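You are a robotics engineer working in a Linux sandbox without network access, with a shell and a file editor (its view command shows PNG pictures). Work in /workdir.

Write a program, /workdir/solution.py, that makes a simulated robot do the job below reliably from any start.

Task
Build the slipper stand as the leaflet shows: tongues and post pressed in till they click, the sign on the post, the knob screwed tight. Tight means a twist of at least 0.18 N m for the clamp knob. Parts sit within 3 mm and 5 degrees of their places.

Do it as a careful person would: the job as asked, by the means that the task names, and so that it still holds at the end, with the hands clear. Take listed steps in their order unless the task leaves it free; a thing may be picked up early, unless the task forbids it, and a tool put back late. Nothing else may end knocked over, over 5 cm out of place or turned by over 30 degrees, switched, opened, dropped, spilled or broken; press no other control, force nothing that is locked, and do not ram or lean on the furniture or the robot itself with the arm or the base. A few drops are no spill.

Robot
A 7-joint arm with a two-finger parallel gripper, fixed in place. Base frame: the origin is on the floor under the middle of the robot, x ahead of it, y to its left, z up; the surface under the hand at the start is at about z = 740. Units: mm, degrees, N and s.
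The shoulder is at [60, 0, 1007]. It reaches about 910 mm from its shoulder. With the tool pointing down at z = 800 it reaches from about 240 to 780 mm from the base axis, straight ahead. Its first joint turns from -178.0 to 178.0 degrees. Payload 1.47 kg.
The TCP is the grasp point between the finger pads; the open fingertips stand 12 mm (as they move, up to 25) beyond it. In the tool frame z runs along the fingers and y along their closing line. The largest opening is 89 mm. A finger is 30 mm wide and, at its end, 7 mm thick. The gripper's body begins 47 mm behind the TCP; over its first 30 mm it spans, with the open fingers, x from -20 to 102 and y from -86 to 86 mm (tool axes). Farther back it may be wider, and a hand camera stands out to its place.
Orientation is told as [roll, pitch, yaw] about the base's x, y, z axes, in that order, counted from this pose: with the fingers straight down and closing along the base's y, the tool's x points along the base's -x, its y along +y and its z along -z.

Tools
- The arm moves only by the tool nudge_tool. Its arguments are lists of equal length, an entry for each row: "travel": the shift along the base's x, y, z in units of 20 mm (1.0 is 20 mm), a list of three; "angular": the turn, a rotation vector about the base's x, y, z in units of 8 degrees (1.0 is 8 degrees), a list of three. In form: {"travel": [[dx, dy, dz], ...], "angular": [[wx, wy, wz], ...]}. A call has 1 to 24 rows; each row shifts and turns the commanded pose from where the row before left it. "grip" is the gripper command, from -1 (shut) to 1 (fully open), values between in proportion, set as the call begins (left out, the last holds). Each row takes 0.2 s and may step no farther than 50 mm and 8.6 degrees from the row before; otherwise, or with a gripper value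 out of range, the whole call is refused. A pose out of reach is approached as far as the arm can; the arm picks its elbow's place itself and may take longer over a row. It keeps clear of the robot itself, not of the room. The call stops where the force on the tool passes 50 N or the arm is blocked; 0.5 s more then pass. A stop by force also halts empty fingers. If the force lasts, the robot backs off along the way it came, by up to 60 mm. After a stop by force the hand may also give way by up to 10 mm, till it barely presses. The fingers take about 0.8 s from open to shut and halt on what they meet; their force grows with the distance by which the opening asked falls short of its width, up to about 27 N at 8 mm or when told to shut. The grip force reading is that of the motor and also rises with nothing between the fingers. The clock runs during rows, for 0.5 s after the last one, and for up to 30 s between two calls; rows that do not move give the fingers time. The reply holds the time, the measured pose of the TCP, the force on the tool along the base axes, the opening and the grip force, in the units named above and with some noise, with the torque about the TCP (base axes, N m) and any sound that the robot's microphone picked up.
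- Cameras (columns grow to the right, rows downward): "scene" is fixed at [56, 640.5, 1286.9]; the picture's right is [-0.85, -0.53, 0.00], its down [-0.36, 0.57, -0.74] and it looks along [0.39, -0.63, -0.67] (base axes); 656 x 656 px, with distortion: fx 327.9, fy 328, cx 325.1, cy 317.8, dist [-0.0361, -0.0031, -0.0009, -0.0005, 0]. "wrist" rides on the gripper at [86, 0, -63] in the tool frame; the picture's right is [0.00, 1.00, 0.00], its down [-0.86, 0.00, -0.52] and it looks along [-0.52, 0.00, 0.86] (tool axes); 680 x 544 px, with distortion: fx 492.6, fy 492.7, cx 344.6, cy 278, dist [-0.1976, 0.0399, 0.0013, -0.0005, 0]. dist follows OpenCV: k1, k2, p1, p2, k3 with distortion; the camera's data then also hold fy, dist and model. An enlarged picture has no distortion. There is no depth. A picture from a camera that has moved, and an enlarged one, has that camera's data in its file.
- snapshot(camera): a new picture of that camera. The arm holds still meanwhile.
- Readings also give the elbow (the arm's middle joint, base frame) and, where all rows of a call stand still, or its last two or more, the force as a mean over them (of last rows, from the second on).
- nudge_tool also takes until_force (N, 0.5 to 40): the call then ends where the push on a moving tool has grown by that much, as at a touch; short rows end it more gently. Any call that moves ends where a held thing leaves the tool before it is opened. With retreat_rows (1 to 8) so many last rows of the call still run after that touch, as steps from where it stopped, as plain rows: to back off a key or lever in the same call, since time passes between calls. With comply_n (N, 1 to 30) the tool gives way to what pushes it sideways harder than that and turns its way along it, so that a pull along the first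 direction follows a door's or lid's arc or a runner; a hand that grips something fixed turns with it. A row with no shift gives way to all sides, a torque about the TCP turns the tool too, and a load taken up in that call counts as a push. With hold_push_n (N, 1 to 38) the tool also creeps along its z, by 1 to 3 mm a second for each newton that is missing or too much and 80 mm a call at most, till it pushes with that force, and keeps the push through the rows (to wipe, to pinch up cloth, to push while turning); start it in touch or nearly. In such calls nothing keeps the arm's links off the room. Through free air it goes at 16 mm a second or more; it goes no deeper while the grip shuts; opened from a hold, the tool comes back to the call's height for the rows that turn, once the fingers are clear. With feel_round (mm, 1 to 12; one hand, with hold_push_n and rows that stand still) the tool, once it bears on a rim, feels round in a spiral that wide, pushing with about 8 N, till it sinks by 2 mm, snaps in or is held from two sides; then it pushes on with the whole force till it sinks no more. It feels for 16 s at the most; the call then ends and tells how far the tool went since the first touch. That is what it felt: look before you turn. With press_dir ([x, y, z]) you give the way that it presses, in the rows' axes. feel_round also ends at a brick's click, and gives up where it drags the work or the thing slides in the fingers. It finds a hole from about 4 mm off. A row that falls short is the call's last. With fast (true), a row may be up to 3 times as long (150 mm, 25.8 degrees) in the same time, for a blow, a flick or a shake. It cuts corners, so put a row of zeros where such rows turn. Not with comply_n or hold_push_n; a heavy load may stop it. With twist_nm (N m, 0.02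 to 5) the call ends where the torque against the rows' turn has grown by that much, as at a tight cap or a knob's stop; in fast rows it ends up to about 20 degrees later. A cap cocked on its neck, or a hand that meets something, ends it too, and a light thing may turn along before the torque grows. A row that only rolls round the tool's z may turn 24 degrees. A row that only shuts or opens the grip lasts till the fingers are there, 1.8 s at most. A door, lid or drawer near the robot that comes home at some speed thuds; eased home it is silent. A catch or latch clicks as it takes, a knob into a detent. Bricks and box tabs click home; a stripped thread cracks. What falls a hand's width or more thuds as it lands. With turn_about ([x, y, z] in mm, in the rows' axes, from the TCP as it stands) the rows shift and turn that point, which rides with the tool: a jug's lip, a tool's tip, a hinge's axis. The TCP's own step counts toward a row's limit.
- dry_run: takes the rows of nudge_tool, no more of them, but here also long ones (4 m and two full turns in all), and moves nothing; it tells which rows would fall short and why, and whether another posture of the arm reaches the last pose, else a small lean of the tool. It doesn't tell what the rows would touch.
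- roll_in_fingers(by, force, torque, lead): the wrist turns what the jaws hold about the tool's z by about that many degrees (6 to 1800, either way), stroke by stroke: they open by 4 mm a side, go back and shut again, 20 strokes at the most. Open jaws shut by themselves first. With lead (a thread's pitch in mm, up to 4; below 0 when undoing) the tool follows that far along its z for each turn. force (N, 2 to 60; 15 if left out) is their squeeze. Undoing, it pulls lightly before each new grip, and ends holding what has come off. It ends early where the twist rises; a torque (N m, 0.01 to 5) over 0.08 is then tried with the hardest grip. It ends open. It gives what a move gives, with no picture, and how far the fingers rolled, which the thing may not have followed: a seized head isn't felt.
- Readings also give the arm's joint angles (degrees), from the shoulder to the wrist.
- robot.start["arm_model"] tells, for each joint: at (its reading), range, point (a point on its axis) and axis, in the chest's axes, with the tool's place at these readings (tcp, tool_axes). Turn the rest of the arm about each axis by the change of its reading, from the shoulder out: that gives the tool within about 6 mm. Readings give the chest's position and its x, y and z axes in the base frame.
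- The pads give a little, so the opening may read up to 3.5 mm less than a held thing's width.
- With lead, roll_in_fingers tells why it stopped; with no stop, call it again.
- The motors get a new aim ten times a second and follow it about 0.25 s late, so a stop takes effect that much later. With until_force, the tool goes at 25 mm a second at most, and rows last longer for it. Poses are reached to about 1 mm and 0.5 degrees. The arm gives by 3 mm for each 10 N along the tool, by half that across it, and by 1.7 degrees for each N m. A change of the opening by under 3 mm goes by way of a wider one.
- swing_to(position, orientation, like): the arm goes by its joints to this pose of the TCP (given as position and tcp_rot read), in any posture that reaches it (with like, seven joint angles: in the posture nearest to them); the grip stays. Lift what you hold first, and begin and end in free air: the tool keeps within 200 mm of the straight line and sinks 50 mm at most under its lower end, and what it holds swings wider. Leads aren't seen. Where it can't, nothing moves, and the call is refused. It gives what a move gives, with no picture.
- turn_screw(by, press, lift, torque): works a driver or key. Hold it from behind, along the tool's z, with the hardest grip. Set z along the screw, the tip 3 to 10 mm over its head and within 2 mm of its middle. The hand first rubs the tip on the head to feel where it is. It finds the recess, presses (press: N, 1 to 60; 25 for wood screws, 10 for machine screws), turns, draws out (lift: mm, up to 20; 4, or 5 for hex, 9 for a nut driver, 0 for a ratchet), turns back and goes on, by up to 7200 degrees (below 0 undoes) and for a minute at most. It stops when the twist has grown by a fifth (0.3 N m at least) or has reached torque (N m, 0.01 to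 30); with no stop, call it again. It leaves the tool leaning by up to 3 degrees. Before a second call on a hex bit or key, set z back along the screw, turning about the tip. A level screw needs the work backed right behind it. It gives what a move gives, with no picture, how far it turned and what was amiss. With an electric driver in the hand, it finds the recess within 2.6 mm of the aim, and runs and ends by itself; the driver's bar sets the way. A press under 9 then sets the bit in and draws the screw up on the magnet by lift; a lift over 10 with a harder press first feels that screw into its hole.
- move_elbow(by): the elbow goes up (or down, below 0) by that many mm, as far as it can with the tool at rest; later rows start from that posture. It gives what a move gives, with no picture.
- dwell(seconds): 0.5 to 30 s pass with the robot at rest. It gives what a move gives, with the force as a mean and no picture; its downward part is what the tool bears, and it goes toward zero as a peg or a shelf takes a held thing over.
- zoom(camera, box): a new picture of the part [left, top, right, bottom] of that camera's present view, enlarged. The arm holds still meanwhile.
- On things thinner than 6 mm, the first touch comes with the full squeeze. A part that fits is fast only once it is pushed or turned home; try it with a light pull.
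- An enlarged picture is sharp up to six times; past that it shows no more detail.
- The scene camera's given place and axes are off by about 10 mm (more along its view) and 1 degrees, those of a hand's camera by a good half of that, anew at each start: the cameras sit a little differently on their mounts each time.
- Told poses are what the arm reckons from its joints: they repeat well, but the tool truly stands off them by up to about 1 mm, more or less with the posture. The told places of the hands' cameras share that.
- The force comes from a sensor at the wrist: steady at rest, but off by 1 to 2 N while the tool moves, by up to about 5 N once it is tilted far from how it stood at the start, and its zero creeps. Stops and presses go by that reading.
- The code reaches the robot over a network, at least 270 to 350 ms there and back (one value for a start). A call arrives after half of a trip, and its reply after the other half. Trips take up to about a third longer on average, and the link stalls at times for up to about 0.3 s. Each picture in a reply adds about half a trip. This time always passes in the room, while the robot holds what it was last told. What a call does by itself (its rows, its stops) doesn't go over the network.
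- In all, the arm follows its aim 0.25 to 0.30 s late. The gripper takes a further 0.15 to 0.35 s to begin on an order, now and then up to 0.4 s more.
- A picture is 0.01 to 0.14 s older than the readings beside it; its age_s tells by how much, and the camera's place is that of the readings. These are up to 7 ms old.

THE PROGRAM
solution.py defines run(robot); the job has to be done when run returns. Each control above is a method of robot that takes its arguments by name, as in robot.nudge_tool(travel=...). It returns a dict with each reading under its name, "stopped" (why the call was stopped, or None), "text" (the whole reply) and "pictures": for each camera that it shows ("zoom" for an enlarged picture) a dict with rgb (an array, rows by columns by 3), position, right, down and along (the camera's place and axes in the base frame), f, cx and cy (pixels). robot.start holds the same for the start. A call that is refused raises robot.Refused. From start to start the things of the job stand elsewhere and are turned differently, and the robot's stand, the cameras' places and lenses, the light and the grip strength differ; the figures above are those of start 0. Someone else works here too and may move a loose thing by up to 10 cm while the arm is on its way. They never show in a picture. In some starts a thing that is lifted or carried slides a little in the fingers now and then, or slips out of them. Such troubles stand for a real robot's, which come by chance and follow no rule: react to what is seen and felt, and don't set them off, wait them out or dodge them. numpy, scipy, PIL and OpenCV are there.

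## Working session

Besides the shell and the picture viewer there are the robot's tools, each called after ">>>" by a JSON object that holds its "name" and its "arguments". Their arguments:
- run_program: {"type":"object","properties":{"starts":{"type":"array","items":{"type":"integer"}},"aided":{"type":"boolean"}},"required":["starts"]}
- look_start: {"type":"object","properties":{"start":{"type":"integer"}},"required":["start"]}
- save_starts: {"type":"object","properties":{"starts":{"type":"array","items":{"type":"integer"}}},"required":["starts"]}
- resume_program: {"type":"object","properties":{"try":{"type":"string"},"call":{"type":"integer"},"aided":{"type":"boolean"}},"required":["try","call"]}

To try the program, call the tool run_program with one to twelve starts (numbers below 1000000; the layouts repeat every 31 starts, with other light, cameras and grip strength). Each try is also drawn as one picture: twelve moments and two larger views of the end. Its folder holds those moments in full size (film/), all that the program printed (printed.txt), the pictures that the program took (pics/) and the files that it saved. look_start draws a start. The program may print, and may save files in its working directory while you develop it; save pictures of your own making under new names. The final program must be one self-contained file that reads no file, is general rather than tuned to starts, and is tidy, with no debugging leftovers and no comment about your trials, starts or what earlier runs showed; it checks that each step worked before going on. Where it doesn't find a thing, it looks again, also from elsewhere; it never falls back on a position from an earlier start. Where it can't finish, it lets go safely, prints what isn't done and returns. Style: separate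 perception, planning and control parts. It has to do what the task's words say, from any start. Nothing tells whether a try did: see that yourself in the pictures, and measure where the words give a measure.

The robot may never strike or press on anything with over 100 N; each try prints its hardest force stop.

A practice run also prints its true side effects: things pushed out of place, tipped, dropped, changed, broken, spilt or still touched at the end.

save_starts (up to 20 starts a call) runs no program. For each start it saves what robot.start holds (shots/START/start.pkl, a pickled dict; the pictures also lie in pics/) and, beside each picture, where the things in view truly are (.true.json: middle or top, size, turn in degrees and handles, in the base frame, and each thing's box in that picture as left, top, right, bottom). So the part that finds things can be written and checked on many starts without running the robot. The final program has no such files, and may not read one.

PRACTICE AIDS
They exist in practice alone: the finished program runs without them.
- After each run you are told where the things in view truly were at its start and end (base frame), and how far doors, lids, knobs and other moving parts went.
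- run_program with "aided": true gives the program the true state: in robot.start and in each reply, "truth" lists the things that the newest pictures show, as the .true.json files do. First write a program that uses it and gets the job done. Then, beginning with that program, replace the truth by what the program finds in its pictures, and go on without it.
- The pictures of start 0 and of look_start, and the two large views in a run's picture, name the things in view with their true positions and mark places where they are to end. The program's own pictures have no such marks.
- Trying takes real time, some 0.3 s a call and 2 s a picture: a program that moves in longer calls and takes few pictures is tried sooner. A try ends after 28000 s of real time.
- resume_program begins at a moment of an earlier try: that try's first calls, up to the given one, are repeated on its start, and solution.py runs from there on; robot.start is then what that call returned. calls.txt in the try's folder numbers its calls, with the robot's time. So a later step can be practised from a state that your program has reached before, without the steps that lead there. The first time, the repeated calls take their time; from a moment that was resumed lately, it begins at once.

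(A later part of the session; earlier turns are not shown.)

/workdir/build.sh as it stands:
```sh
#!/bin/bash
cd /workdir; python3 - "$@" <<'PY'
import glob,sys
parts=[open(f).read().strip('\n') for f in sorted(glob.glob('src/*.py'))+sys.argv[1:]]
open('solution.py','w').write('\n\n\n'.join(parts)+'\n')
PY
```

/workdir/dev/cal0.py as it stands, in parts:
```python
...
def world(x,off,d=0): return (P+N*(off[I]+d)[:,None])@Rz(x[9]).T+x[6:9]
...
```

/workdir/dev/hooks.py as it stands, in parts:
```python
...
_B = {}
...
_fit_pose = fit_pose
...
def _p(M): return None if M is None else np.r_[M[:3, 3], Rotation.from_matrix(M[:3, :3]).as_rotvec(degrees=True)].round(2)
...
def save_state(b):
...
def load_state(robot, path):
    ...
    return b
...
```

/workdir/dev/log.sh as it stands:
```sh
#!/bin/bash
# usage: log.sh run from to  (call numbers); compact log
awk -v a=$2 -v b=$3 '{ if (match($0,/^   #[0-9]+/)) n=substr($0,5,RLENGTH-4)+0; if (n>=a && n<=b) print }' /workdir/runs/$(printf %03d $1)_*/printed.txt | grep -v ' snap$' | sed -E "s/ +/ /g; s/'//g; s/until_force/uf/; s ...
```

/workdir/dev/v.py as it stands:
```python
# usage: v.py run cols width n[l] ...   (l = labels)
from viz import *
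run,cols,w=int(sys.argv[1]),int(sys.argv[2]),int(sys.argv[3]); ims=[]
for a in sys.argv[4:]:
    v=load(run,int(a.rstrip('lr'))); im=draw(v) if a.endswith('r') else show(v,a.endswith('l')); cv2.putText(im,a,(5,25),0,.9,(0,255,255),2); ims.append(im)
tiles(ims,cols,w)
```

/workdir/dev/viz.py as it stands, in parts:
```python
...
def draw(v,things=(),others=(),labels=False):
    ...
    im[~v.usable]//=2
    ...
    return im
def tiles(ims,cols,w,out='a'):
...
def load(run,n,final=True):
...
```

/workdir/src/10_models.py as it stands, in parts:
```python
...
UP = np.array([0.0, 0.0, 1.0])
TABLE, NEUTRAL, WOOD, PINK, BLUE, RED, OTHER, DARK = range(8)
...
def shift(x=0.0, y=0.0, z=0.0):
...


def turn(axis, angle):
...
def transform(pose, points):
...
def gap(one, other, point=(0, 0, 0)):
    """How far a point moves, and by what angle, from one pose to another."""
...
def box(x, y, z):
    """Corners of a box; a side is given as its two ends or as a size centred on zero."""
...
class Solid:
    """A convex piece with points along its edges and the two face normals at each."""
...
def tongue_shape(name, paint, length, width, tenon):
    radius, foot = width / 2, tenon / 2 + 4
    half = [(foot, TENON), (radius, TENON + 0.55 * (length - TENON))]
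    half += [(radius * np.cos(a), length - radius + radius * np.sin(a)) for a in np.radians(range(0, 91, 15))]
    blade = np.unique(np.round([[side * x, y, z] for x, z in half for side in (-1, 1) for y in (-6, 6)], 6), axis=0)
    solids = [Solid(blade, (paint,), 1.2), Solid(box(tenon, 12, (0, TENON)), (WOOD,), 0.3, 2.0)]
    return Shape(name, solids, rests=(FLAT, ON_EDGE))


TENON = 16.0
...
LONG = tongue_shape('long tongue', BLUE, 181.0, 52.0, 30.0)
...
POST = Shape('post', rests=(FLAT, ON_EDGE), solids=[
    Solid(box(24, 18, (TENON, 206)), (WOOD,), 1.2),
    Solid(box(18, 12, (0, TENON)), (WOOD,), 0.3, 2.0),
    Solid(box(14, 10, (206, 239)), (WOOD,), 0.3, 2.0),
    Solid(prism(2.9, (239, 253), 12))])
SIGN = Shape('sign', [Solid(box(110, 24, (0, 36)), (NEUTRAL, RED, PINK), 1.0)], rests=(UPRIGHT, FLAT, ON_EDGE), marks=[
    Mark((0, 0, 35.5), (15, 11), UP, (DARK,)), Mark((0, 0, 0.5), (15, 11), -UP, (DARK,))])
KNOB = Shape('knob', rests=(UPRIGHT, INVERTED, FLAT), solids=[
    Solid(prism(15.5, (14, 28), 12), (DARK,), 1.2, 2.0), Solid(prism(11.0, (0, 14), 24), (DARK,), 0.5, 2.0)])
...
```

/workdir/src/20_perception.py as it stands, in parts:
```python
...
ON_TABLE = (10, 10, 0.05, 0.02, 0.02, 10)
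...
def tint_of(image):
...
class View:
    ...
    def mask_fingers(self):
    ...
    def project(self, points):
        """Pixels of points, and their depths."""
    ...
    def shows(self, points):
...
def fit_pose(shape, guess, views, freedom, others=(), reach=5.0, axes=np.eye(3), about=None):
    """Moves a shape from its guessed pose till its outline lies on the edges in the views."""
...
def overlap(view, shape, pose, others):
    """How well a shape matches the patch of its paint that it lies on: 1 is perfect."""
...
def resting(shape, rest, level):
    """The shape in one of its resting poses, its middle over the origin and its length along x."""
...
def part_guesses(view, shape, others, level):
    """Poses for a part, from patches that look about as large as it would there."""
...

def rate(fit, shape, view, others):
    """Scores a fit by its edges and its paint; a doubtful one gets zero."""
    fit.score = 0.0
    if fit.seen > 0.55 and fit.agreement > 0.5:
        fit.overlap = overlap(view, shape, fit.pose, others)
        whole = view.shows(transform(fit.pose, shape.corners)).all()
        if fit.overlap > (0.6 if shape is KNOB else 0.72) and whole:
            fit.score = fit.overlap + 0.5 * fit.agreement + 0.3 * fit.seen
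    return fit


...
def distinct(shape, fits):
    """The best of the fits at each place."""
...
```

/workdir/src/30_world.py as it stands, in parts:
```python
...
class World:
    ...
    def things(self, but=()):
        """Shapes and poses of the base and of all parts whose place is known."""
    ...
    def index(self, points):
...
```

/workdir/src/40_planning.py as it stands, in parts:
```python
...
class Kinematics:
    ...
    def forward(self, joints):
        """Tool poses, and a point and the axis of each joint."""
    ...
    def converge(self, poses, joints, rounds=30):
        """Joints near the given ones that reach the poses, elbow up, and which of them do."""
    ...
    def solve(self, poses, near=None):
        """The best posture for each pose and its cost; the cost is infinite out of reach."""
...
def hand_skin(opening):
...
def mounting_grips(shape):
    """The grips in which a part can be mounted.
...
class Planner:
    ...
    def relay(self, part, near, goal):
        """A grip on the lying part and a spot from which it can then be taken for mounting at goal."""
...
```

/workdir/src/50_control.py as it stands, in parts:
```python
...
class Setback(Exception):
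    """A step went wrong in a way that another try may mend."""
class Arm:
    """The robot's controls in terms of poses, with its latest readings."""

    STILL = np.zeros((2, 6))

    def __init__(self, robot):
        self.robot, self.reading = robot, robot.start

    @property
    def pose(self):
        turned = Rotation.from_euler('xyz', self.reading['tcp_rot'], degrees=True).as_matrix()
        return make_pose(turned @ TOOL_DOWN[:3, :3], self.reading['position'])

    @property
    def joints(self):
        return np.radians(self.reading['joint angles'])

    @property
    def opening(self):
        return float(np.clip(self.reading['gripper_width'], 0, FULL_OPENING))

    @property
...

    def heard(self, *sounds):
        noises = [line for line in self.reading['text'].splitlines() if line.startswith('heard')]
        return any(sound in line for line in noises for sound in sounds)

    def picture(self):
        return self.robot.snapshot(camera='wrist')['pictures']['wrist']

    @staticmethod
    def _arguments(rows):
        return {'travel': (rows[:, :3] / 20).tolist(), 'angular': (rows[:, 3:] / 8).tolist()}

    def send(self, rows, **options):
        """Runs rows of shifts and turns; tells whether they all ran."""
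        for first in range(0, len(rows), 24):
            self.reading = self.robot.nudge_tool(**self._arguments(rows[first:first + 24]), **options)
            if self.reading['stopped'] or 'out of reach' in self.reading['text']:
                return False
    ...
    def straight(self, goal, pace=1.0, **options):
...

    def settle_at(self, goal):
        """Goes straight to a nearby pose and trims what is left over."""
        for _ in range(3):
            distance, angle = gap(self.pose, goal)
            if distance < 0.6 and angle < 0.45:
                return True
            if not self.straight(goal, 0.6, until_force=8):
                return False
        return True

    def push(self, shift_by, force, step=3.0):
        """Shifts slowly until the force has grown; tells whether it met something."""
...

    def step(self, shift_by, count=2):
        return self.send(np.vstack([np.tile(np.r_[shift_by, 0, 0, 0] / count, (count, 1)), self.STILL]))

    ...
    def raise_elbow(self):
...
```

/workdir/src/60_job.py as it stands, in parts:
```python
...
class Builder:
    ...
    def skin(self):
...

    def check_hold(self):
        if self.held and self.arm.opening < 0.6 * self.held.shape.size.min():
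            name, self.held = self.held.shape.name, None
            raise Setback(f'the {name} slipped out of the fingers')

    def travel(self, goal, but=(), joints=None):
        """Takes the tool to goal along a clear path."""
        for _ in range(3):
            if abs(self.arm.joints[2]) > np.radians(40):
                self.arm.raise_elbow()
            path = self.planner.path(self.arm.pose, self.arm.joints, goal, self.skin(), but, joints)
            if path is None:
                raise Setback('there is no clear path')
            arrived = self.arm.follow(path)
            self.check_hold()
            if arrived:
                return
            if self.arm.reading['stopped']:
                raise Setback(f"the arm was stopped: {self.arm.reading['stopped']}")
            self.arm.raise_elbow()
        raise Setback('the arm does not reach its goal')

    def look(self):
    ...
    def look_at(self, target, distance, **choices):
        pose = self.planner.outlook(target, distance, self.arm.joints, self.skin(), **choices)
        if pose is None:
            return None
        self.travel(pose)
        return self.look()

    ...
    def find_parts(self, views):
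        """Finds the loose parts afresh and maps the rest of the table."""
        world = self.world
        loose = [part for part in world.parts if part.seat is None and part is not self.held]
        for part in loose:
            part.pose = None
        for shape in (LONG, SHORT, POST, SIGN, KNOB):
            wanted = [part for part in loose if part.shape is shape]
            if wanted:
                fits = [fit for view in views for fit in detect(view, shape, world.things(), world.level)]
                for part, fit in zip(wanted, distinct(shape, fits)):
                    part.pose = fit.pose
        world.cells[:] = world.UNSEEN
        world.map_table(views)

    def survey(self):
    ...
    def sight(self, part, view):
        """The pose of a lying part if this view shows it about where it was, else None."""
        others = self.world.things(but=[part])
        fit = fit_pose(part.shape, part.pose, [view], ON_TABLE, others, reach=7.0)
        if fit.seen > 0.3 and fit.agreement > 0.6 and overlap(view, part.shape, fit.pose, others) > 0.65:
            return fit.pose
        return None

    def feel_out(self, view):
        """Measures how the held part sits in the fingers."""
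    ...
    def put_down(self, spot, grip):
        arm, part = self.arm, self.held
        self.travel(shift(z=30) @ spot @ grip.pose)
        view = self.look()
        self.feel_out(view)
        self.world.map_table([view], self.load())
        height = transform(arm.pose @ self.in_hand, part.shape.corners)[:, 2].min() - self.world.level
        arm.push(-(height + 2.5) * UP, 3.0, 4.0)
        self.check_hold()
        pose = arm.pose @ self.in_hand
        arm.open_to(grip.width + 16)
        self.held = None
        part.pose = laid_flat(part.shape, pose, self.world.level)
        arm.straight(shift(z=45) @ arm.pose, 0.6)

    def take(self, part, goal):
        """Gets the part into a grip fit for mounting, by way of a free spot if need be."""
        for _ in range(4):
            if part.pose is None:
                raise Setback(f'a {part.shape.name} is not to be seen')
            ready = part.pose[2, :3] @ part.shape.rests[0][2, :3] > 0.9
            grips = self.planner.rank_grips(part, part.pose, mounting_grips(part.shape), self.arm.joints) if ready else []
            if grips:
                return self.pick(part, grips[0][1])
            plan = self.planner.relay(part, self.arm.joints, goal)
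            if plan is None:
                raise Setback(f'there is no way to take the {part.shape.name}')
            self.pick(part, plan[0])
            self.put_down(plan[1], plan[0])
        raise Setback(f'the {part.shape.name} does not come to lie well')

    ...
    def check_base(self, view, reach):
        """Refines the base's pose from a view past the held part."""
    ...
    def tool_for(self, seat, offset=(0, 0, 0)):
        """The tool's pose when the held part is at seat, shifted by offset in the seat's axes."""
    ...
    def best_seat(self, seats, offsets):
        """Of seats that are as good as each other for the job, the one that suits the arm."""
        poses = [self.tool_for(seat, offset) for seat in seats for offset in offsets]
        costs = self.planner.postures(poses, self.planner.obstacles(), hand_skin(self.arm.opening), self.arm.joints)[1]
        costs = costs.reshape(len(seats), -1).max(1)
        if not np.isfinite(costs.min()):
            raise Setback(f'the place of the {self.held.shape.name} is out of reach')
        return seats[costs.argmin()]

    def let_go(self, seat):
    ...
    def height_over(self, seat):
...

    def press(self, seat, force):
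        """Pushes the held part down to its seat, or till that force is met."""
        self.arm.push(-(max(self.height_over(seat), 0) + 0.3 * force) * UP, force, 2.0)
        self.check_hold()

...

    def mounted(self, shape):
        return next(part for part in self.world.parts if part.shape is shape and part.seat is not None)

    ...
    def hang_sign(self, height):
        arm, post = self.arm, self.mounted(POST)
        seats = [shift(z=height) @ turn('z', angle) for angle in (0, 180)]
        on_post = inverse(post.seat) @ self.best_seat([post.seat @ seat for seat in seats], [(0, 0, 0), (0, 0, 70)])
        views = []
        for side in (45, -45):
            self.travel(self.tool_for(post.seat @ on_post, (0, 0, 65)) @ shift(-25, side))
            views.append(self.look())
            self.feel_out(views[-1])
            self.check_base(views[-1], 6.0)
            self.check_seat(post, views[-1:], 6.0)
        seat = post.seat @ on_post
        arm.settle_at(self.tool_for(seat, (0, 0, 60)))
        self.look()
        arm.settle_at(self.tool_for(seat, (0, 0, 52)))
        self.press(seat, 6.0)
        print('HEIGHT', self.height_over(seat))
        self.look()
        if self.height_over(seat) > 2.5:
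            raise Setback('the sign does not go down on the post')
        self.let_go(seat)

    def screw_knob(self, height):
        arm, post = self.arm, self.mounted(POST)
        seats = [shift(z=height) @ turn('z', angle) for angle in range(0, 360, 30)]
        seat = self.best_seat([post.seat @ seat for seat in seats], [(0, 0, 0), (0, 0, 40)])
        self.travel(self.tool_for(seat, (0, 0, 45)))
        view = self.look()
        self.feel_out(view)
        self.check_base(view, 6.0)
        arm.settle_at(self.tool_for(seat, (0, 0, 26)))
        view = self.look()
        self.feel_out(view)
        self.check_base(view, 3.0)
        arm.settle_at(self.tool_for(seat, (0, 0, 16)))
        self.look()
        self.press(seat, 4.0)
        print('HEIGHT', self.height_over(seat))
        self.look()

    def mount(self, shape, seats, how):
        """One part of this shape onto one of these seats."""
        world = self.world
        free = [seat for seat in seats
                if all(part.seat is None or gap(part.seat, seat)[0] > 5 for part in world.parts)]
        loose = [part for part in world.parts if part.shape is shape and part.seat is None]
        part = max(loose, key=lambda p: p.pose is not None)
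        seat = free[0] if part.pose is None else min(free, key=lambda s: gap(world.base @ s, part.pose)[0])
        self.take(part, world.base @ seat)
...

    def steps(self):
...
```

```bash
cd /workdir; python3 - <<'E'
p='src/10_models.py'; s=open(p).read()
s=s.replace("Solid(box(tenon, 12, (0, TENON)), (WOOD,), 0.3, 2.0)","Solid(box(tenon, 12, (0, TENON)), (WOOD,), 1.2, 2.0)")
s=s.replace("Solid(box(18, 12, (0, TENON)), (WOOD,), 0.3, 2.0)","Solid(box(18, 12, (0, TENON)), (WOOD,), 1.2, 2.0)")
open(p,'w').write(s)

p='src/40_planning.py'; s=open(p).read()
s=s.replace('''    @staticmethod
    def strain(''','''    def tidy(self, pose, joints):
        """The elbow-up posture for the pose that the arm, with its own choice of elbow, holds now."""
        (tidied,), (reached,) = self.converge(pose[None], [joints], 40)
        if reached:
            return tidied
        (tidied,), (cost,) = self.solve([pose], joints)
        return tidied if np.isfinite(cost) and abs(tidied[6] - joints[6]) < 2 else joints

    @staticmethod
    def strain(''')
open(p,'w').write(s)

p='src/50_control.py'; s=open(p).read()
a=s.index("    def settle_at("); b=s.index("    def step(")
s=s[:a]+'''    def push(self, depth, force, aside=(0, 0), step=2.0):
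        """Goes slowly down, and aside as it starts, until the force has grown; tells whether it met something."""
        count = max(1, int(np.ceil(depth / step)))
        rows = np.tile([0, 0, -depth / count, 0, 0, 0], (count, 1))
        rows[0, :2] = aside
        return not self.send(rows, until_force=force)

    def feel_round(self, radius, force):
        """Feels for a hole under the held part, and pushes the part down into it."""
        self.send(np.zeros((4, 6)), hold_push_n=force, feel_round=radius, press_dir=[0, 0, -1])

'''+s[b:]
s=s.replace('''    @property
    def opening(self):''','''    @property
    def elbow(self):
        return np.array(self.reading['elbow'], float)

    @property
    def opening(self):''')
open(p,'w').write(s)

p='src/60_job.py'; s=open(p).read()
s=s.replace("""            if abs(self.arm.joints[2]) > np.radians(40):
                self.arm.raise_elbow()
            path = self.planner.path(self.arm.pose, self.arm.joints, goal""","""            if self.arm.elbow[2] < self.planner.kinematics.forward(self.posture())[1][0, 3, 2] - 70:
                self.arm.raise_elbow()
            path = self.planner.path(self.arm.pose, self.posture(), goal""")
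s=s.replace("distance, self.arm.joints, self.skin()","distance, self.posture(), self.skin()")
s=s.replace("mounting_grips(part.shape), self.arm.joints)","mounting_grips(part.shape), self.posture())")
s=s.replace("relay(part, self.arm.joints, goal)","relay(part, self.posture(), goal)")
s=s.replace("hand_skin(self.arm.opening), self.arm.joints)","hand_skin(self.arm.opening), self.posture())")
s=s.replace('''    def check_hold(self):''','''    def posture(self):
        return self.planner.kinematics.tidy(self.arm.pose, self.arm.joints)

    def check_hold(self):''')
s=s.replace("arm.push(-(height + 2.5) * UP, 3.0, 4.0)","arm.push(height + 2.5, 3.0, step=4.0)")
a=s.index("    def press(self"); b=s.index("    def mounted(self")
s=s[:a]+'''    def line_up(self, seat, height):
        """Brings the held part over its seat, as nearly as the arm can place it."""
        arm = self.arm
        for _ in range(3):
            if not arm.straight(self.tool_for(seat, (0, 0, height)), 0.5, until_force=8):
                arm.step(10 * UP)
            self.check_hold()
            distance, angle = gap(arm.pose @ self.in_hand, self.world.base @ seat @ shift(z=height))
            if distance < 2.5 and angle < 1.0:
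                return

    def press(self, seat, force, steer=True):
        """Pushes the held part down to its seat, or till that force is met."""
        error = (self.world.base @ seat - self.arm.pose @ self.in_hand)[:3, 3]
        self.arm.push(max(-error[2], 0) + 0.3 * force, force, error[:2] * steer)
        self.check_hold()

    def plug(self, seat):
        """Presses the held tongue or post into its socket till it clicks."""
        arm, name = self.arm, self.held.shape.name
        stand_off, hover = (0, -50, TENON + 35), TENON + 6
        seat = self.best_seat([seat, seat @ turn('z', 180)] if self.held.shape is LONG else [seat], [stand_off, (0, 0, 0)])
        self.travel(self.tool_for(seat, stand_off))
        view = self.look()
        self.feel_out(view)
        self.check_base(view, 6.0)
        for attempt in range(6):
            self.line_up(seat, hover)
            view = self.look()
            self.feel_out(view)
            self.check_base(view, 2.5)
            distance, angle = gap(arm.pose @ self.in_hand, self.world.base @ seat @ shift(z=hover))
            if distance > 3.0 or angle > 1.5:
                continue
            self.press(seat @ shift(y=0.5), 6.0)
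            if not arm.heard('snap', 'click') and self.height_over(seat) > TENON - 3.5:
                arm.feel_round(3, 10)
            if not arm.heard('snap', 'click') and self.height_over(seat) < TENON - 3.5:
                self.press(seat, 13.0, steer=False)
            if arm.heard('snap', 'click'):
                return self.let_go(seat)
            arm.straight(shift(z=hover - self.height_over(seat)) @ arm.pose, 0.2)
        raise Setback(f'the {name} does not click in')

'''+s[b:]
a=s.index("        seat = post.seat @ on_post\n"); b=s.index("    def mount(self")
s=s[:a]+'''        seat = post.seat @ on_post
        self.line_up(seat, 56)
        self.look()
        self.press(seat, 5.0)
        print('HEIGHT', self.height_over(seat))
        if self.height_over(seat) > 25:
            arm.feel_round(4, 8)
            print('HEIGHT', self.height_over(seat))
        self.look()
        if self.height_over(seat) > 2.5:
            raise Setback('the sign does not go down on the post')
        self.let_go(seat)

    def screw_knob(self, height):
        arm, post = self.arm, self.mounted(POST)
        seats = [shift(z=height) @ turn('z', angle) for angle in range(0, 360, 30)]
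        seat = self.best_seat([post.seat @ seat for seat in seats], [(0, 0, 0), (0, 0, 40)])
        self.travel(self.tool_for(seat, (0, 0, 45)))
        view = self.look()
        self.feel_out(view)
        self.check_base(view, 6.0)
        self.line_up(seat, 26)
        view = self.look()
        self.feel_out(view)
        self.check_base(view, 3.0)
        self.press(seat, 4.0)
        print('HEIGHT', self.height_over(seat))
        self.look()

'''+s[b:]
open(p,'w').write(s)
E
cat > dev/run_b.py <<'E'
def run(robot):
    b = load_state(robot, '/workdir/runs/010_start6/s157.pkl'); arm = b.arm
    b.plug(shift(66, -42, -16))
    for step in b.steps()[5:]:
        b.mount(*step)
    save_state(b)
E
./build.sh dev/hooks.py dev/run_b.py
```

```text
(no output)
```

>>> {"name": "resume_program", "arguments": {"try": "010_start6", "call": 157, "aided": true}}

```text
start 6: the program crashed; ended at 431 s after 27 calls; force stops 0; side effects: none; picture: runs/012_start6/film.png
truly, at the start (base frame, mm): slipper stand base middle [535.0, 26.0, 753.0], turned -180.0 degrees; slipper sign middle [425.0, -123.0, 758.0], turned 160.0 degrees; short tongue middle [640.0, -325.0, 746.0], turned -63.0 degrees; short tongue middle [638.0, 177.0, 746.0], turned -114.0 degrees; long tongue middle [675.0, 285.0, 746.0], turned -87.0 degrees; long tongue middle [650.0, -203.0, 746.0], turned -96.0 degrees; stand post middle [705.0, -22.0, 749.0], turned 178.0 degrees; clamp knob middle [523.0, 259.0, 754.0], turned -93.0 degrees; slipper stand leaflet middle [887.0, -299.0, 873.0], turned -91.0 degrees
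truly, at the end (base frame, mm): slipper stand base middle [535.0, 26.0, 753.0], turned -179.0 degrees; slipper sign middle [535.0, 26.0, 974.0], turned -178.0 degrees; short tongue middle [469.0, 67.0, 815.0], turned -179.0 degrees; short tongue middle [601.0, 69.0, 815.0], turned -178.0 degrees; long tongue middle [601.0, -15.0, 840.0], turned 0.0 degrees; long tongue middle [469.0, -17.0, 840.0], turned 0.0 degrees; stand post middle [535.0, 26.0, 876.0], turned -179.0 degrees; clamp knob middle [523.0, 259.0, 754.0], turned -93.0 degrees; small nine tile middle [500.0, 355.0, 749.0], turned -78.0 degrees; small two tile middle [575.0, 355.0, 749.0], turned -65.0 degrees
2.6] 
== hang_sign  at call 173
   #174 nudge11  t: 411.2 [509.1, -19.3, 1060.3] [0.0, 0.2, -179.9] mf: [0.66, 0.35, -1.12] w: 24.0 g: 21.8 q: [-74.1, -15.5, 63.5, 107.9, 14.1, 79.2, -14.2] 
   #175 snap
  fit feel_out sign d [ 0.1  -0.39  0.59  0.58 -0.28  0.25] seen 0.55 agree 0.96
  fit check_base base d [ 0.18 -0.85  0.04 -0.    0.    0.  ] seen 0.17 agree 0.97
  fit check_seat post d [ 0.07 -0.03 -0.07 -0.22 -0.15 -0.26] seen 0.72 agree 0.64
   #176 nudge6  t: 414.1 [509.6, 70.5, 1059.8] [-0.5, -0.1, -179.9] mf: [0.93, 0.02, -1.32] w: 24.0 g: 22.0 q: [-71.0, -17.5, 69.9, 106.4, 17.1, 80.4, -5.1] 
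   #177 snap
  fit feel_out sign d [-0.35  0.22  0.26 -0.18 -0.16 -0.31] seen 0.52 agree 0.92
  fit check_base base d [-0.4   0.46 -0.02 -0.    0.    0.03] seen 0.22 agree 0.99
  fit check_seat post d [ 0.21  0.09 -0.14  0.13  0.02  1.15] seen 0.91 agree 0.80
   #178 nudge6 {'until_force': 8} t: 418.1 [534.4, 25.8, 1050.8] [-0.3, 0.5, -178.5] mf: [0.6, -0.03, -1.11] w: 24.0 g: 21.9 q: [-80.8, -8.5, 79.0, 104.6, 9.0, 76.7, -5.4] 
   #179 snap
   #180 nudge24 {'until_force': 5.0} t: 424.4 [533.8, 26.1, 1004.7] [-0.3, 0.5, -178.5] force: [1.1, -0.3, -0.5] w: 24.0 g: 21.6 q: [-82.1, -6.7, 82.2, 111.6, 7.5, 69.1, -4.2] 
   #181 nudge6 {'until_force': 5.0} t: 426.5 [534.1, 25.9, 995.4] [-0.4, 0.4, -178.5] force: [0.3, -0.2, 2.3] w: 24.0 g: 21.9 q: [-84.6, -5.7, 85.1, 112.7, 6.5, 67.5, -3.4] 
HEIGHT 1.2483220006612328
   #182 snap
   #183 nudge1 {'grip': -0.05405405405405406} t: 428.8 [534.0, 26.1, 993.3] [-0.4, 0.4, -178.5] mf: [0.3, 0.07, 0.6] w: 42.4 g: 0.0 q: [-84.9, -5.5, 85.5, 113.0, 6.3, 67.2, -3.3] 
   #184 nudge6  t: 430.9 [532.8, 25.8, 1048.2] [-0.4, 0.4, -178.5] mf: [0.5, 0.27, -0.72] w: 42.4 g: 0.1 q: [-79.2, -8.5, 77.5, 105.3, 8.9, 76.3, -5.4] 
== mount knob at call 184
  relay 0.7s None
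Traceback (most recent call last):
  File "solution.py", line 1546, in run
    b.mount(*step)
    ~~~~~~~^^^^^^^
  File "solution.py", line 1537, in g
    return f(self, *a, **k)
  File "solution.py", line 1458, in mount
    self.take(part, world.base @ seat)
    ~~~~~~~~~^^^^^^^^^^^^^^^^^^^^^^^^^
  File "solution.py", line 1316, in take
    raise Setback(f'there is no way to take the {part.shape.name}')
<run_path>.Setback: there is no way to take the knob
```

```bash
cd /workdir; dev/log.sh 12 157 173 150; cd dev; python3 v.py 12 2 700 170 175 177 179; cat > /tmp/t.py <<'E'
import sys; sys.path.insert(0,'/workdir/dev')
from viz import *
d=pickle.load(open('/workdir/runs/012_start6/s184.pkl','rb')); print(S._p(d['parts'][6][0]), d['parts'][6][0][2,:3])
g=S.mounting_grips(S.KNOB)[0]; print(S._p(g.pose))
c=d['cells']; im=np.array([[40,40,40],[60,140,60],[200,200,0],[0,0,255]],np.uint8)[c][::-1,::-1]; cv2.imwrite('/workdir/pics/b.png',im)
E
python3 /tmp/t.py
```

```text
 #158 n24 [409.9, 103.5, 1017.2] [-5.7, -38.6, -89.8] force: [0.6, -0.2, -1.6] w: 44.0 q: [-52.0, -20.4, 77.9, 116.0, -13.0, 89.6, -64.3] 
 #159 n7 [467.2, 139.7, 902.8] [-0.3, -42.1, -89.3] mf: [0.64, -0.39, -2.1] w: 44.0 q: [-82.9, -34.5, 110.0, 115.2, -5.6, 71.8, -62.8] 
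 fit feel_out short tongue d [ 1.01 0.45 0.28 -0.85 -0.22 -0.79] seen 0.73 agree 1.00
 fit check_base base d [-0.07 -0.06 0.06 0. -0. 0.07] seen 0.41 agree 0.76
 #161 n6 {uf: 8} [467.9, 91.3, 872.5] [0.5, -42.3, -89.4] mf: [0.47, -0.36, -1.81] w: 44.0 q: [-83.5, -34.1, 108.2, 124.0, -7.5, 62.1, -63.3] 
 fit feel_out short tongue d [-0.08 -1.04 0.51 -0.39 0.13 -0.07] seen 0.73 agree 1.00
 fit check_base base d [ 0.08 -0.22 0.04 0. -0.01 0.02] seen 0.31 agree 0.99
 #163 n12 {uf: 6.0} [468.5, 90.2, 850.7] [0.2, -43.0, -89.2] force: [0.9, 0.0, -0.7] w: 44.0 q: [-86.2, -36.8, 111.5, 124.4, -5.9, 59.7, -63.0] heard:
 #164 n1 {grip: 0.39} [467.5, 89.6, 850.9] [0.4, -42.8, -89.3] mf: [1.02, -0.38, -1.28] w: 62.1 q: [-85.8, -36.4, 111.2, 124.9, -6.0, 59.3, -62.9] 
 #165 n6 [466.6, 126.5, 891.4] [0.4, -42.8, -89.3] mf: [0.45, -0.31, -1.43] w: 62.1 q: [-82.2, -34.8, 109.3, 118.4, -6.3, 68.4, -62.6] 
== mount sign at call 165
 #166 n1 {grip: 0.12} [466.6, 126.5, 891.4] [0.4, -42.8, -89.3] mf: [0.54, -0.27, -1.49] w: 49.9 q: [-82.2, -34.9, 109.3, 118.4, -6.3, 68.4, -62.6] 
 #167 n24 [424.7, -121.5, 886.3] [0.2, 0.0, 159.7] force: [0.9, -0.2, -0.6] w: 49.9 q: [-74.9, -17.2, 55.4, 141.2, 18.3, 50.2, -12.3] 
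 #168 n4 [424.4, -121.2, 824.4] [0.2, 0.1, 159.8] mf: [0.71, -0.01, -0.81] w: 49.9 q: [-80.5, -4.1, 62.6, 145.7, 5.9, 36.3, -2.5] 
 fit sight sign d [-0.53 0.58 0. -0. 0. -0.05] seen 1.00 agree 0.97
 #170 n4 [424.5, -121.9, 809.4] [0.2, 0.1, 159.8] mf: [0.54, 0.16, -0.77] w: 49.9 q: [-81.5, 0.9, 62.9, 146.3, -1.9, 33.2, 3.2] 
 #171 n9 {uf: 5} [424.2, -122.3, 779.3] [-0.5, 0.0, 159.8] mf: [0.54, 0.16, -0.56] w: 49.9 q: [-79.3, 11.2, 58.1, 146.3, -18.8, 29.1, 15.2] 
 #172 n1 {grip: -1.0} [424.2, -122.3, 779.3] [-0.5, 0.0, 159.8] mf: [0.61, 0.14, -0.55] w: 24.0 q: [-79.3, 11.2, 58.2, 146.3, -18.8, 29.1, 15.2] 
 #173 n5 [424.3, -121.9, 809.0] [-0.5, 0.0, 159.8] mf: [0.36, 0.31, -1.05] w: 24.0 q: [-85.7, 1.4, 66.8, 146.1, -1.5, 33.3, 2.6] 
== hang_sign at call 173
[526.36 259.74 768.29 177.95  27.08   0.  ] [ 0.  0. -1.]
[  0.     0.    34.77 127.28 127.28   0.  ]Traceback (most recent call last):
  File "/workdir/dev/v.py", line 5, in <module>
    v=load(run,int(a.rstrip('lr'))); im=draw(v) if a.endswith('r') else show(v,a.endswith('l')); cv2.putText(im,a,(5,25),0,.9,(0,255,255),2); ims.append(im)
  File "/workdir/dev/viz.py", line 24, in load
    d=pickle.load(open(f'{rundir(run)}/v{n:03d}.pkl','rb')); cam=S.Camera(); cam.mount=d['mount']; cam.table_tint=d['tint']
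                  ~~~~^^^^^^^^^^^^^^^^^^^^^^^^^^^^^^^^^^^^
FileNotFoundError: [Errno 2] No such file or directory: '/workdir/runs/012_start6/v170.pkl'
```

View /workdir/pics/a.png

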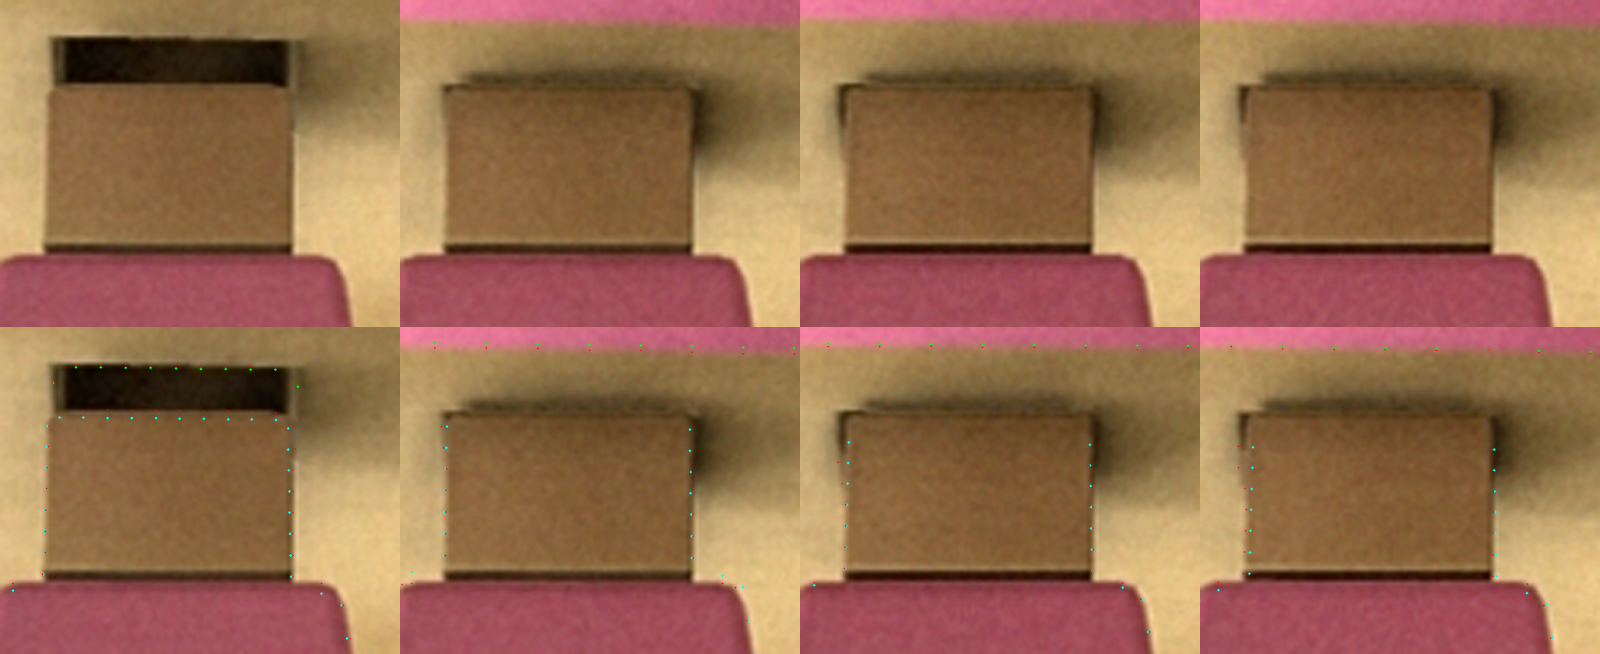

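View /workdir/pics/b.png

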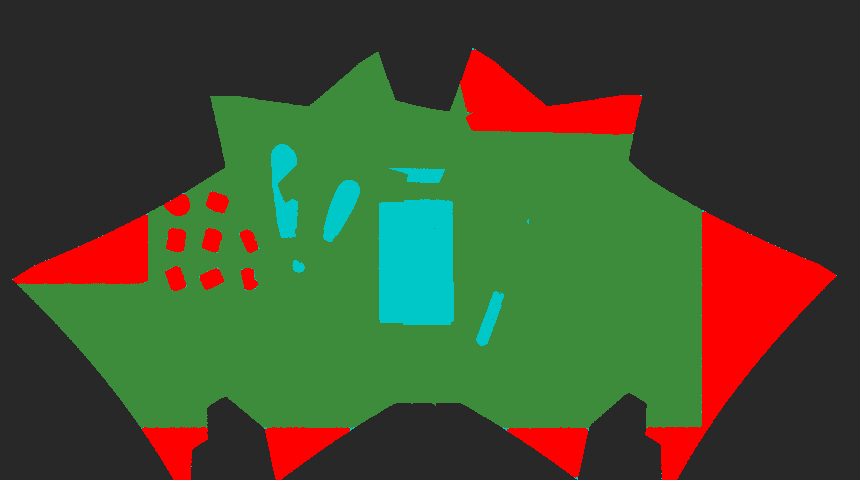

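```bash
cd /workdir/dev; cat > /tmp/t.py <<'E'
import sys; sys.path.insert(0,'/workdir/dev')
from viz import *
vs=[load(10,n) for n in (2,4,6,8,10,12,14)]; m=load(10,18).camera.mount if 0 else pickle.load(open('/workdir/runs/010_start6/s014.pkl','rb'))['mount']
for v in vs: v.camera.mount=m; v.mask_fingers()
ims=[]
for rest in S.KNOB.rests:
    g=S.shift(523,259)@S.resting(S.KNOB,rest,740.2); use=[v for v in vs if v.shows(S.transform(g,S.KNOB.corners)).all()]
    f=S._fit_pose(S.KNOB,g,use,S.ON_TABLE,reach=7.); print(len(use),S._p(f.pose),f.agreement,[round(S.overlap(v,S.KNOB,f.pose,[]),2) for v in use])
    for v in use:
        c=v.project(np.array([523,259,754.]))[0].astype(int)
        for lab in (False,True): ims.append(cv2.resize(draw(v,[(S.KNOB,f.pose)] if lab else [],labels=lab)[c[1]-40:c[1]+40,c[0]-40:c[0]+40],None,fx=3,fy=3))
tiles(ims,2*len(use),240,'b')
E
python3 /tmp/t.py;  python3 v.py 12 2 700 169 175 177 179
```

```text
2 [522.64 259.18 740.2    0.    -0.    -4.26] 0.82657135 [np.float64(0.75), np.float64(0.74)]
2 [526.39 259.77 768.2  179.82   8.07   0.  ] 0.66855186 [np.float64(0.65), np.float64(0.79)]
2 [537.15 258.45 755.17 -70.46 -67.42  67.42] 0.31439665 [np.float64(0.69), np.float64(0.67)]
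```

View /workdir/pics/a.png

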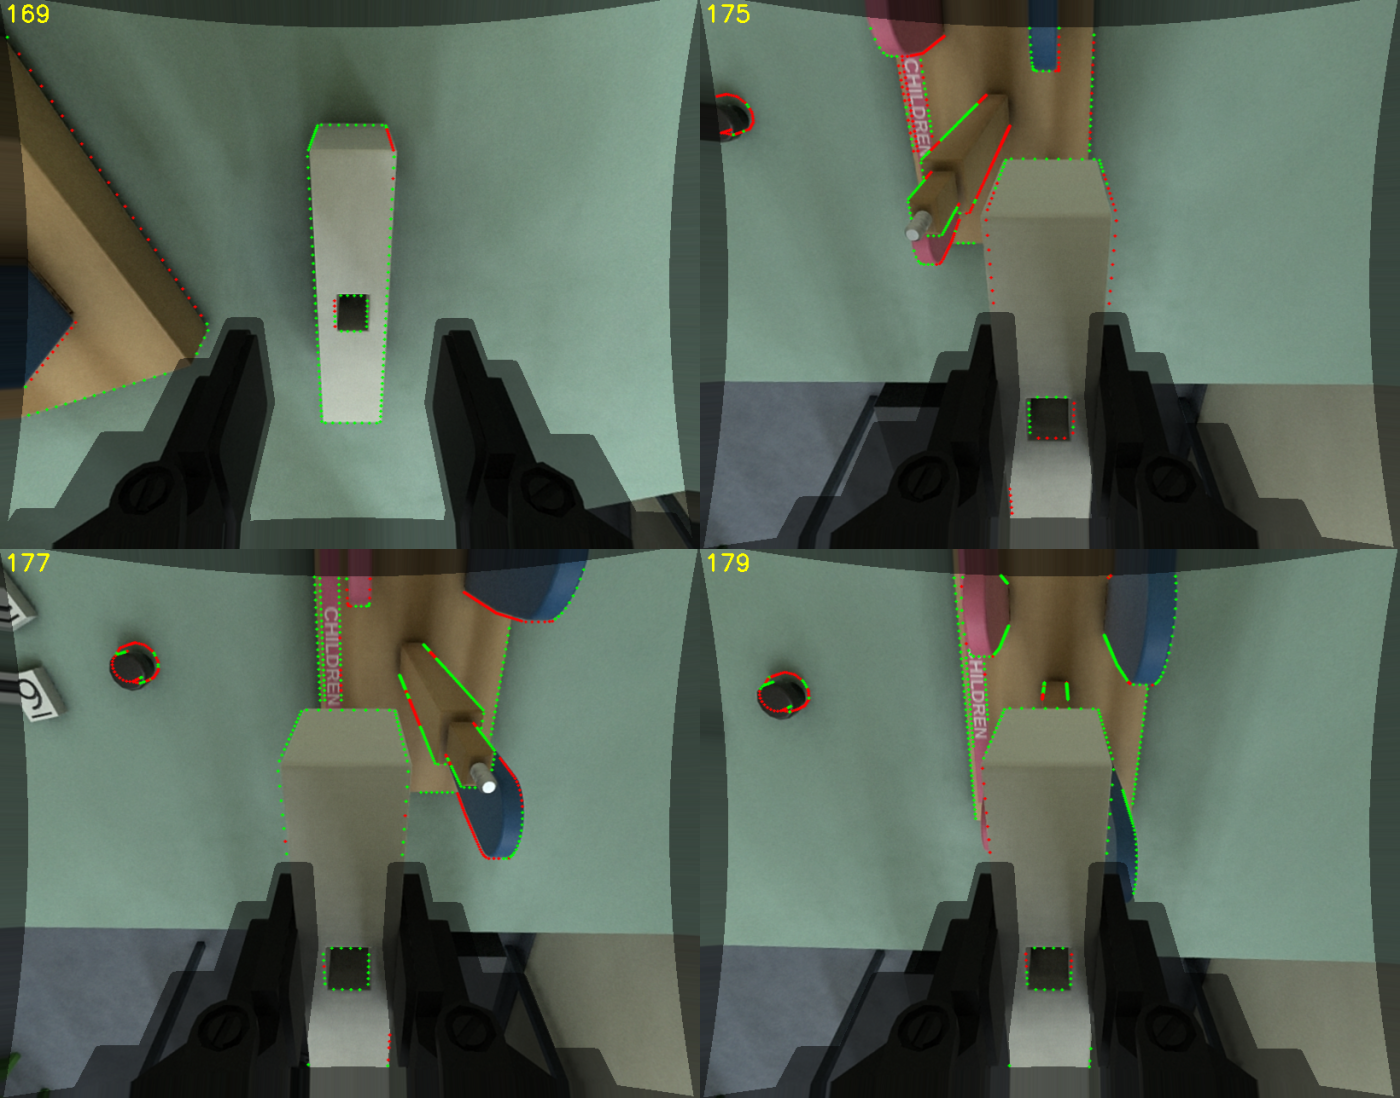

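View /workdir/pics/b.png

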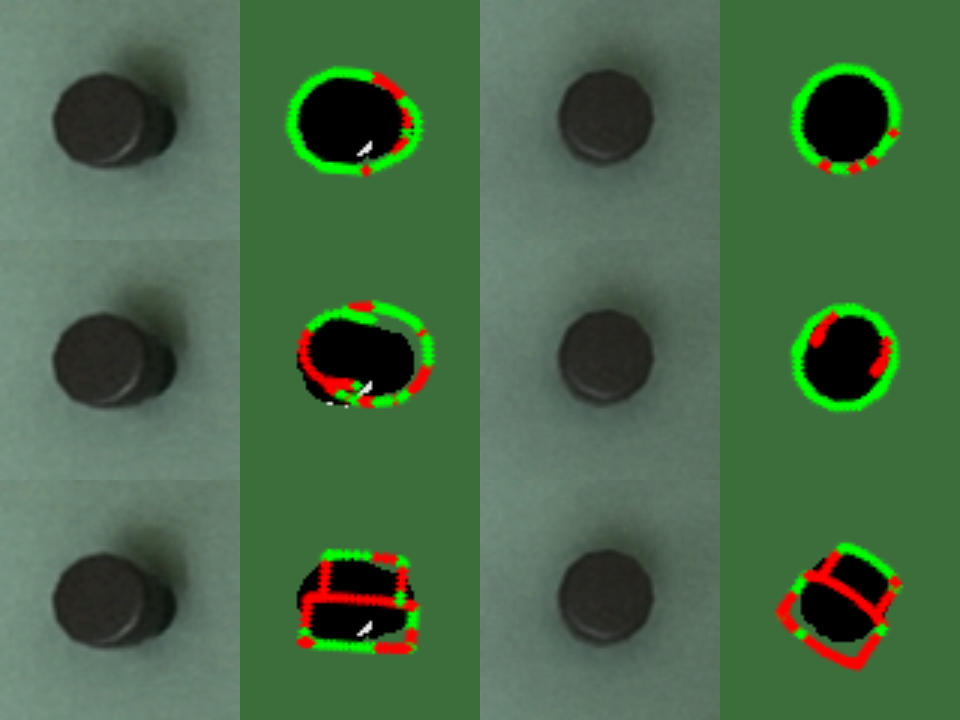

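```bash
cd /workdir; python3 - <<'E'
p='src/20_perception.py'; s=open(p).read()
a=s.index("def rate(")
s=s[:a]+'''def in_usual_rest(shape, pose):
    """Whether a part lies or stands the way it is taken for mounting."""
    upward = pose[2, :3] @ shape.rests[0][2, :3]
    return (upward if shape in (SIGN, KNOB) else abs(upward)) > 0.9


def borne_out(fit, shape, view, others):
    """Whether both the edges and the paint of a view speak for a fit."""
    return fit.seen > 0.3 and fit.agreement > 0.5 and overlap(view, shape, fit.pose, others) > 0.65


def detect(views, shape, others, level):
    """All places where the views show this shape resting on the given level, the surest first."""
    poses = []
    for view in views:
        for guess in part_guesses(view, shape, others, level):
            fit = fit_pose(shape, guess, [view], ON_TABLE, others, reach=7.0)
            fresh = all(gap(fit.pose, pose)[0] > 4 or gap(fit.pose, pose)[1] > 20 for pose in poses)
            whole = view.shows(transform(fit.pose, shape.corners)).all()
            if fresh and whole and fit.seen > 0.55 and borne_out(fit, shape, view, others):
                poses.append(fit.pose)
    rated = []
    for pose in poses:
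        showing = [view for view in views if view.shows(transform(pose, shape.corners)).all()]
        fit = fit_pose(shape, pose, showing, ON_TABLE, others, reach=3.0)
        paint = np.mean([overlap(view, shape, fit.pose, others) for view in showing])
        rated.append((paint + 0.5 * fit.agreement + 0.05 * in_usual_rest(shape, fit.pose), fit.pose))
    found = []
    for _, pose in sorted(rated, key=lambda entry: -entry[0]):
        if all(gap(pose, other, shape.middle)[0] > 35 for other in found):
            found.append(pose)
    return found
'''
open(p,'w').write(s)
p='src/60_job.py'; s=open(p).read()
s=s.replace("""            if wanted:
                fits = [fit for view in views for fit in detect(view, shape, world.things(), world.level)]
                for part, fit in zip(wanted, distinct(shape, fits)):
                    part.pose = fit.pose
""","""            for part, pose in zip(wanted, detect(views, shape, world.things(), world.level) if wanted else ()):
                part.pose = pose
""")
s=s.replace("""        if fit.seen > 0.3 and fit.agreement > 0.6 and overlap(view, part.shape, fit.pose, others) > 0.65:
            return fit.pose
        return None
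""","""        return fit.pose if borne_out(fit, part.shape, view, others) else None
""")
s=s.replace("ready = part.pose[2, :3] @ part.shape.rests[0][2, :3] > 0.9","ready = in_usual_rest(part.shape, part.pose)")
open(p,'w').write(s)
E
cat > dev/run_b.py <<'E'
def run(robot):
    b = load_state(robot, '/workdir/runs/012_start6/s184.pkl'); arm = b.arm; _B['knob'] = True
    b.survey()
    b.mount(*b.steps()[6])
    save_state(b)
E
./build.sh dev/hooks.py dev/run_b.py; tail -3 runs/012_start6/calls.txt
```

```text
182 426.8 s snapshot
183 428.8 s nudge_tool
184 430.9 s nudge_tool
```

>>> {"name": "resume_program", "arguments": {"try": "012_start6", "call": 184, "aided": true}}

```text
start 6: the program crashed; ended at 452 s after 9 calls; force stops 0; side effects: none; picture: runs/013_start6/film.png
truly, at the start (base frame, mm): slipper stand base middle [535.0, 26.0, 753.0], turned -180.0 degrees; slipper sign middle [425.0, -123.0, 758.0], turned 160.0 degrees; short tongue middle [640.0, -325.0, 746.0], turned -63.0 degrees; short tongue middle [638.0, 177.0, 746.0], turned -114.0 degrees; long tongue middle [675.0, 285.0, 746.0], turned -87.0 degrees; long tongue middle [650.0, -203.0, 746.0], turned -96.0 degrees; stand post middle [705.0, -22.0, 749.0], turned 178.0 degrees; clamp knob middle [523.0, 259.0, 754.0], turned -93.0 degrees; slipper stand leaflet middle [887.0, -299.0, 873.0], turned -91.0 degrees
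truly, at the end (base frame, mm): slipper stand base middle [535.0, 26.0, 753.0], turned -179.0 degrees; slipper sign middle [535.0, 26.0, 974.0], turned -178.0 degrees; short tongue middle [469.0, 67.0, 815.0], turned -179.0 degrees; short tongue middle [601.0, 69.0, 815.0], turned -178.0 degrees; long tongue middle [601.0, -15.0, 840.0], turned 0.0 degrees; long tongue middle [469.0, -17.0, 840.0], turned 0.0 degrees; stand post middle [535.0, 26.0, 876.0], turned -179.0 degrees; clamp knob middle [523.0, 259.0, 754.0], turned -93.0 degrees; small nine tile middle [500.0, 355.0, 749.0], turned -78.0 degrees; small two tile middle [575.0, 355.0, 749.0], turned -65.0 degrees; small zero tile middle [500.0, 430.0, 749.0], turned -155.0 degrees; small six tile middle [575.0, 430.0, 749.0], turned -105.0 degrees; per sack tile middle [650.0, 420.0, 748.0], turned -110.0 degrees; small seven tile middle [500.0, 500.0, 749.0], turned -70.0 degrees; small one tile middle [575.0, 500.0, 749.0], turned -98.0 degrees; round sale tile middle [650.0, 500.0, 748.0], turned -40.0 degrees
   #185 nudge11  t: 434.8 [382.0, 238.7, 1125.0] [-0.1, 35.9, -148.1] mf: [1.16, 0.24, 0.13] moment: [-0.01, 0.17, 0.06] w: 42.4 g: 0.0 q: [-6.1, -50.5, 30.6, 139.0, 36.5, 53.7, -23.1] 
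   #186 snap
   #187 nudge10  t: 438.7 [449.8, 0.1, 1125.6] [0.0, 36.3, -179.7] mf: [1.11, -0.63, -0.08] moment: [0.04, 0.1, 0.04] w: 42.4 g: 0.0 q: [-27.0, -47.6, 19.2, 141.8, 26.0, 49.6, -20.3] 
   #188 snap
   #189 nudge10  t: 442.6 [381.5, -238.9, 1124.9] [-0.1, 35.8, 147.9] mf: [0.69, -0.7, -0.69] moment: [0.02, 0.06, -0.02] w: 42.4 g: 0.1 q: [-48.4, -42.1, 7.7, 140.8, 14.6, 46.1, -15.8] 
   #190 snap
  find_parts 1.2s [('knob', ([523.1, 259.5, 754.3], [-0.0, -0.0, 1.0]))]
== mount knob at call 190
   #191 nudge1 {'grip': 0.26126126126126126} t: 446.0 [381.7, -238.7, 1125.0] [-0.1, 35.8, 147.9] mf: [0.9, -0.34, -0.96] moment: [-0.01, 0.04, -0.03] w: 56.3 g: 0.0 q: [-48.4, -42.1, 7.7, 140.8, 14.6, 46.1, -15.8] 
   #192 nudge22  t: 451.6 [522.6, 259.5, 820.6] [0.2, 0.0, -150.8] mf: [0.68, -0.11, -0.72] moment: [0.02, 0.05, 0.0] w: 56.3 g: 0.1 q: [-9.3, 29.3, 42.3, 112.3, -26.4, 48.3, 18.1] 
   #193 snap
  fit sight knob d [-0.56 -0.89 -0.    0.   -0.    9.59] seen 1.00 agree 0.68
Traceback (most recent call last):
  File "solution.py", line 1548, in run
    b.mount(*b.steps()[6])
    ~~~~~~~^^^^^^^^^^^^^^^
  File "solution.py", line 1540, in g
    return f(self, *a, **k)
  File "solution.py", line 1461, in mount
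    self.take(part, world.base @ seat)
    ~~~~~~~~~^^^^^^^^^^^^^^^^^^^^^^^^^
  File "solution.py", line 1316, in take
    return self.pick(part, grips[0][1])
           ~~~~~~~~~^^^^^^^^^^^^^^^^^^^
  File "solution.py", line 1277, in pick
    raise Setback(f'the {part.shape.name} is no longer where it was')
<run_path>.Setback: the knob is no longer where it was
```

```bash
cd /workdir/dev; cat > /tmp/t.py <<'E'
import sys; sys.path.insert(0,'/workdir/dev')
from viz import *
v=load(13,193); g=[p for s,p in v.things if s is S.KNOB][0]
f=S._fit_pose(S.KNOB,g,[v],S.ON_TABLE,reach=7.); print(S.overlap(v,S.KNOB,f.pose,[]))
c=v.project(np.array([523,259,754.]))[0].astype(int)
ims=[cv2.resize(draw(v,[(S.KNOB,f.pose)] if k else [],labels=k==2)[c[1]-110:c[1]+110,c[0]-110:c[0]+110],None,fx=3,fy=3) for k in range(3)]
tiles(ims,3,530)
t,l=S.tint_of(v.image); t-=v.camera.table_tint
for dy in (-50,-30,0,20,40): print(dy,t[c[1]+dy,c[0]],l[c[1]+dy,c[0]]/v.level,v.image[c[1]+dy,c[0]])
E
python3 /tmp/t.py
```

```text
0.4566627672019568
-50 [-0.   -0.15] 0.28901812 [17. 21. 15.]
-30 [-0.05 -0.19] 0.18058652 [ 9. 12.  8.]
0 [0.14 0.15] 0.6644076 [38. 40. 41.]
20 [0.14 0.13] 0.6671968 [39. 42. 43.]
40 [0.15 0.13] 0.60621834 [34. 36. 37.]
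```

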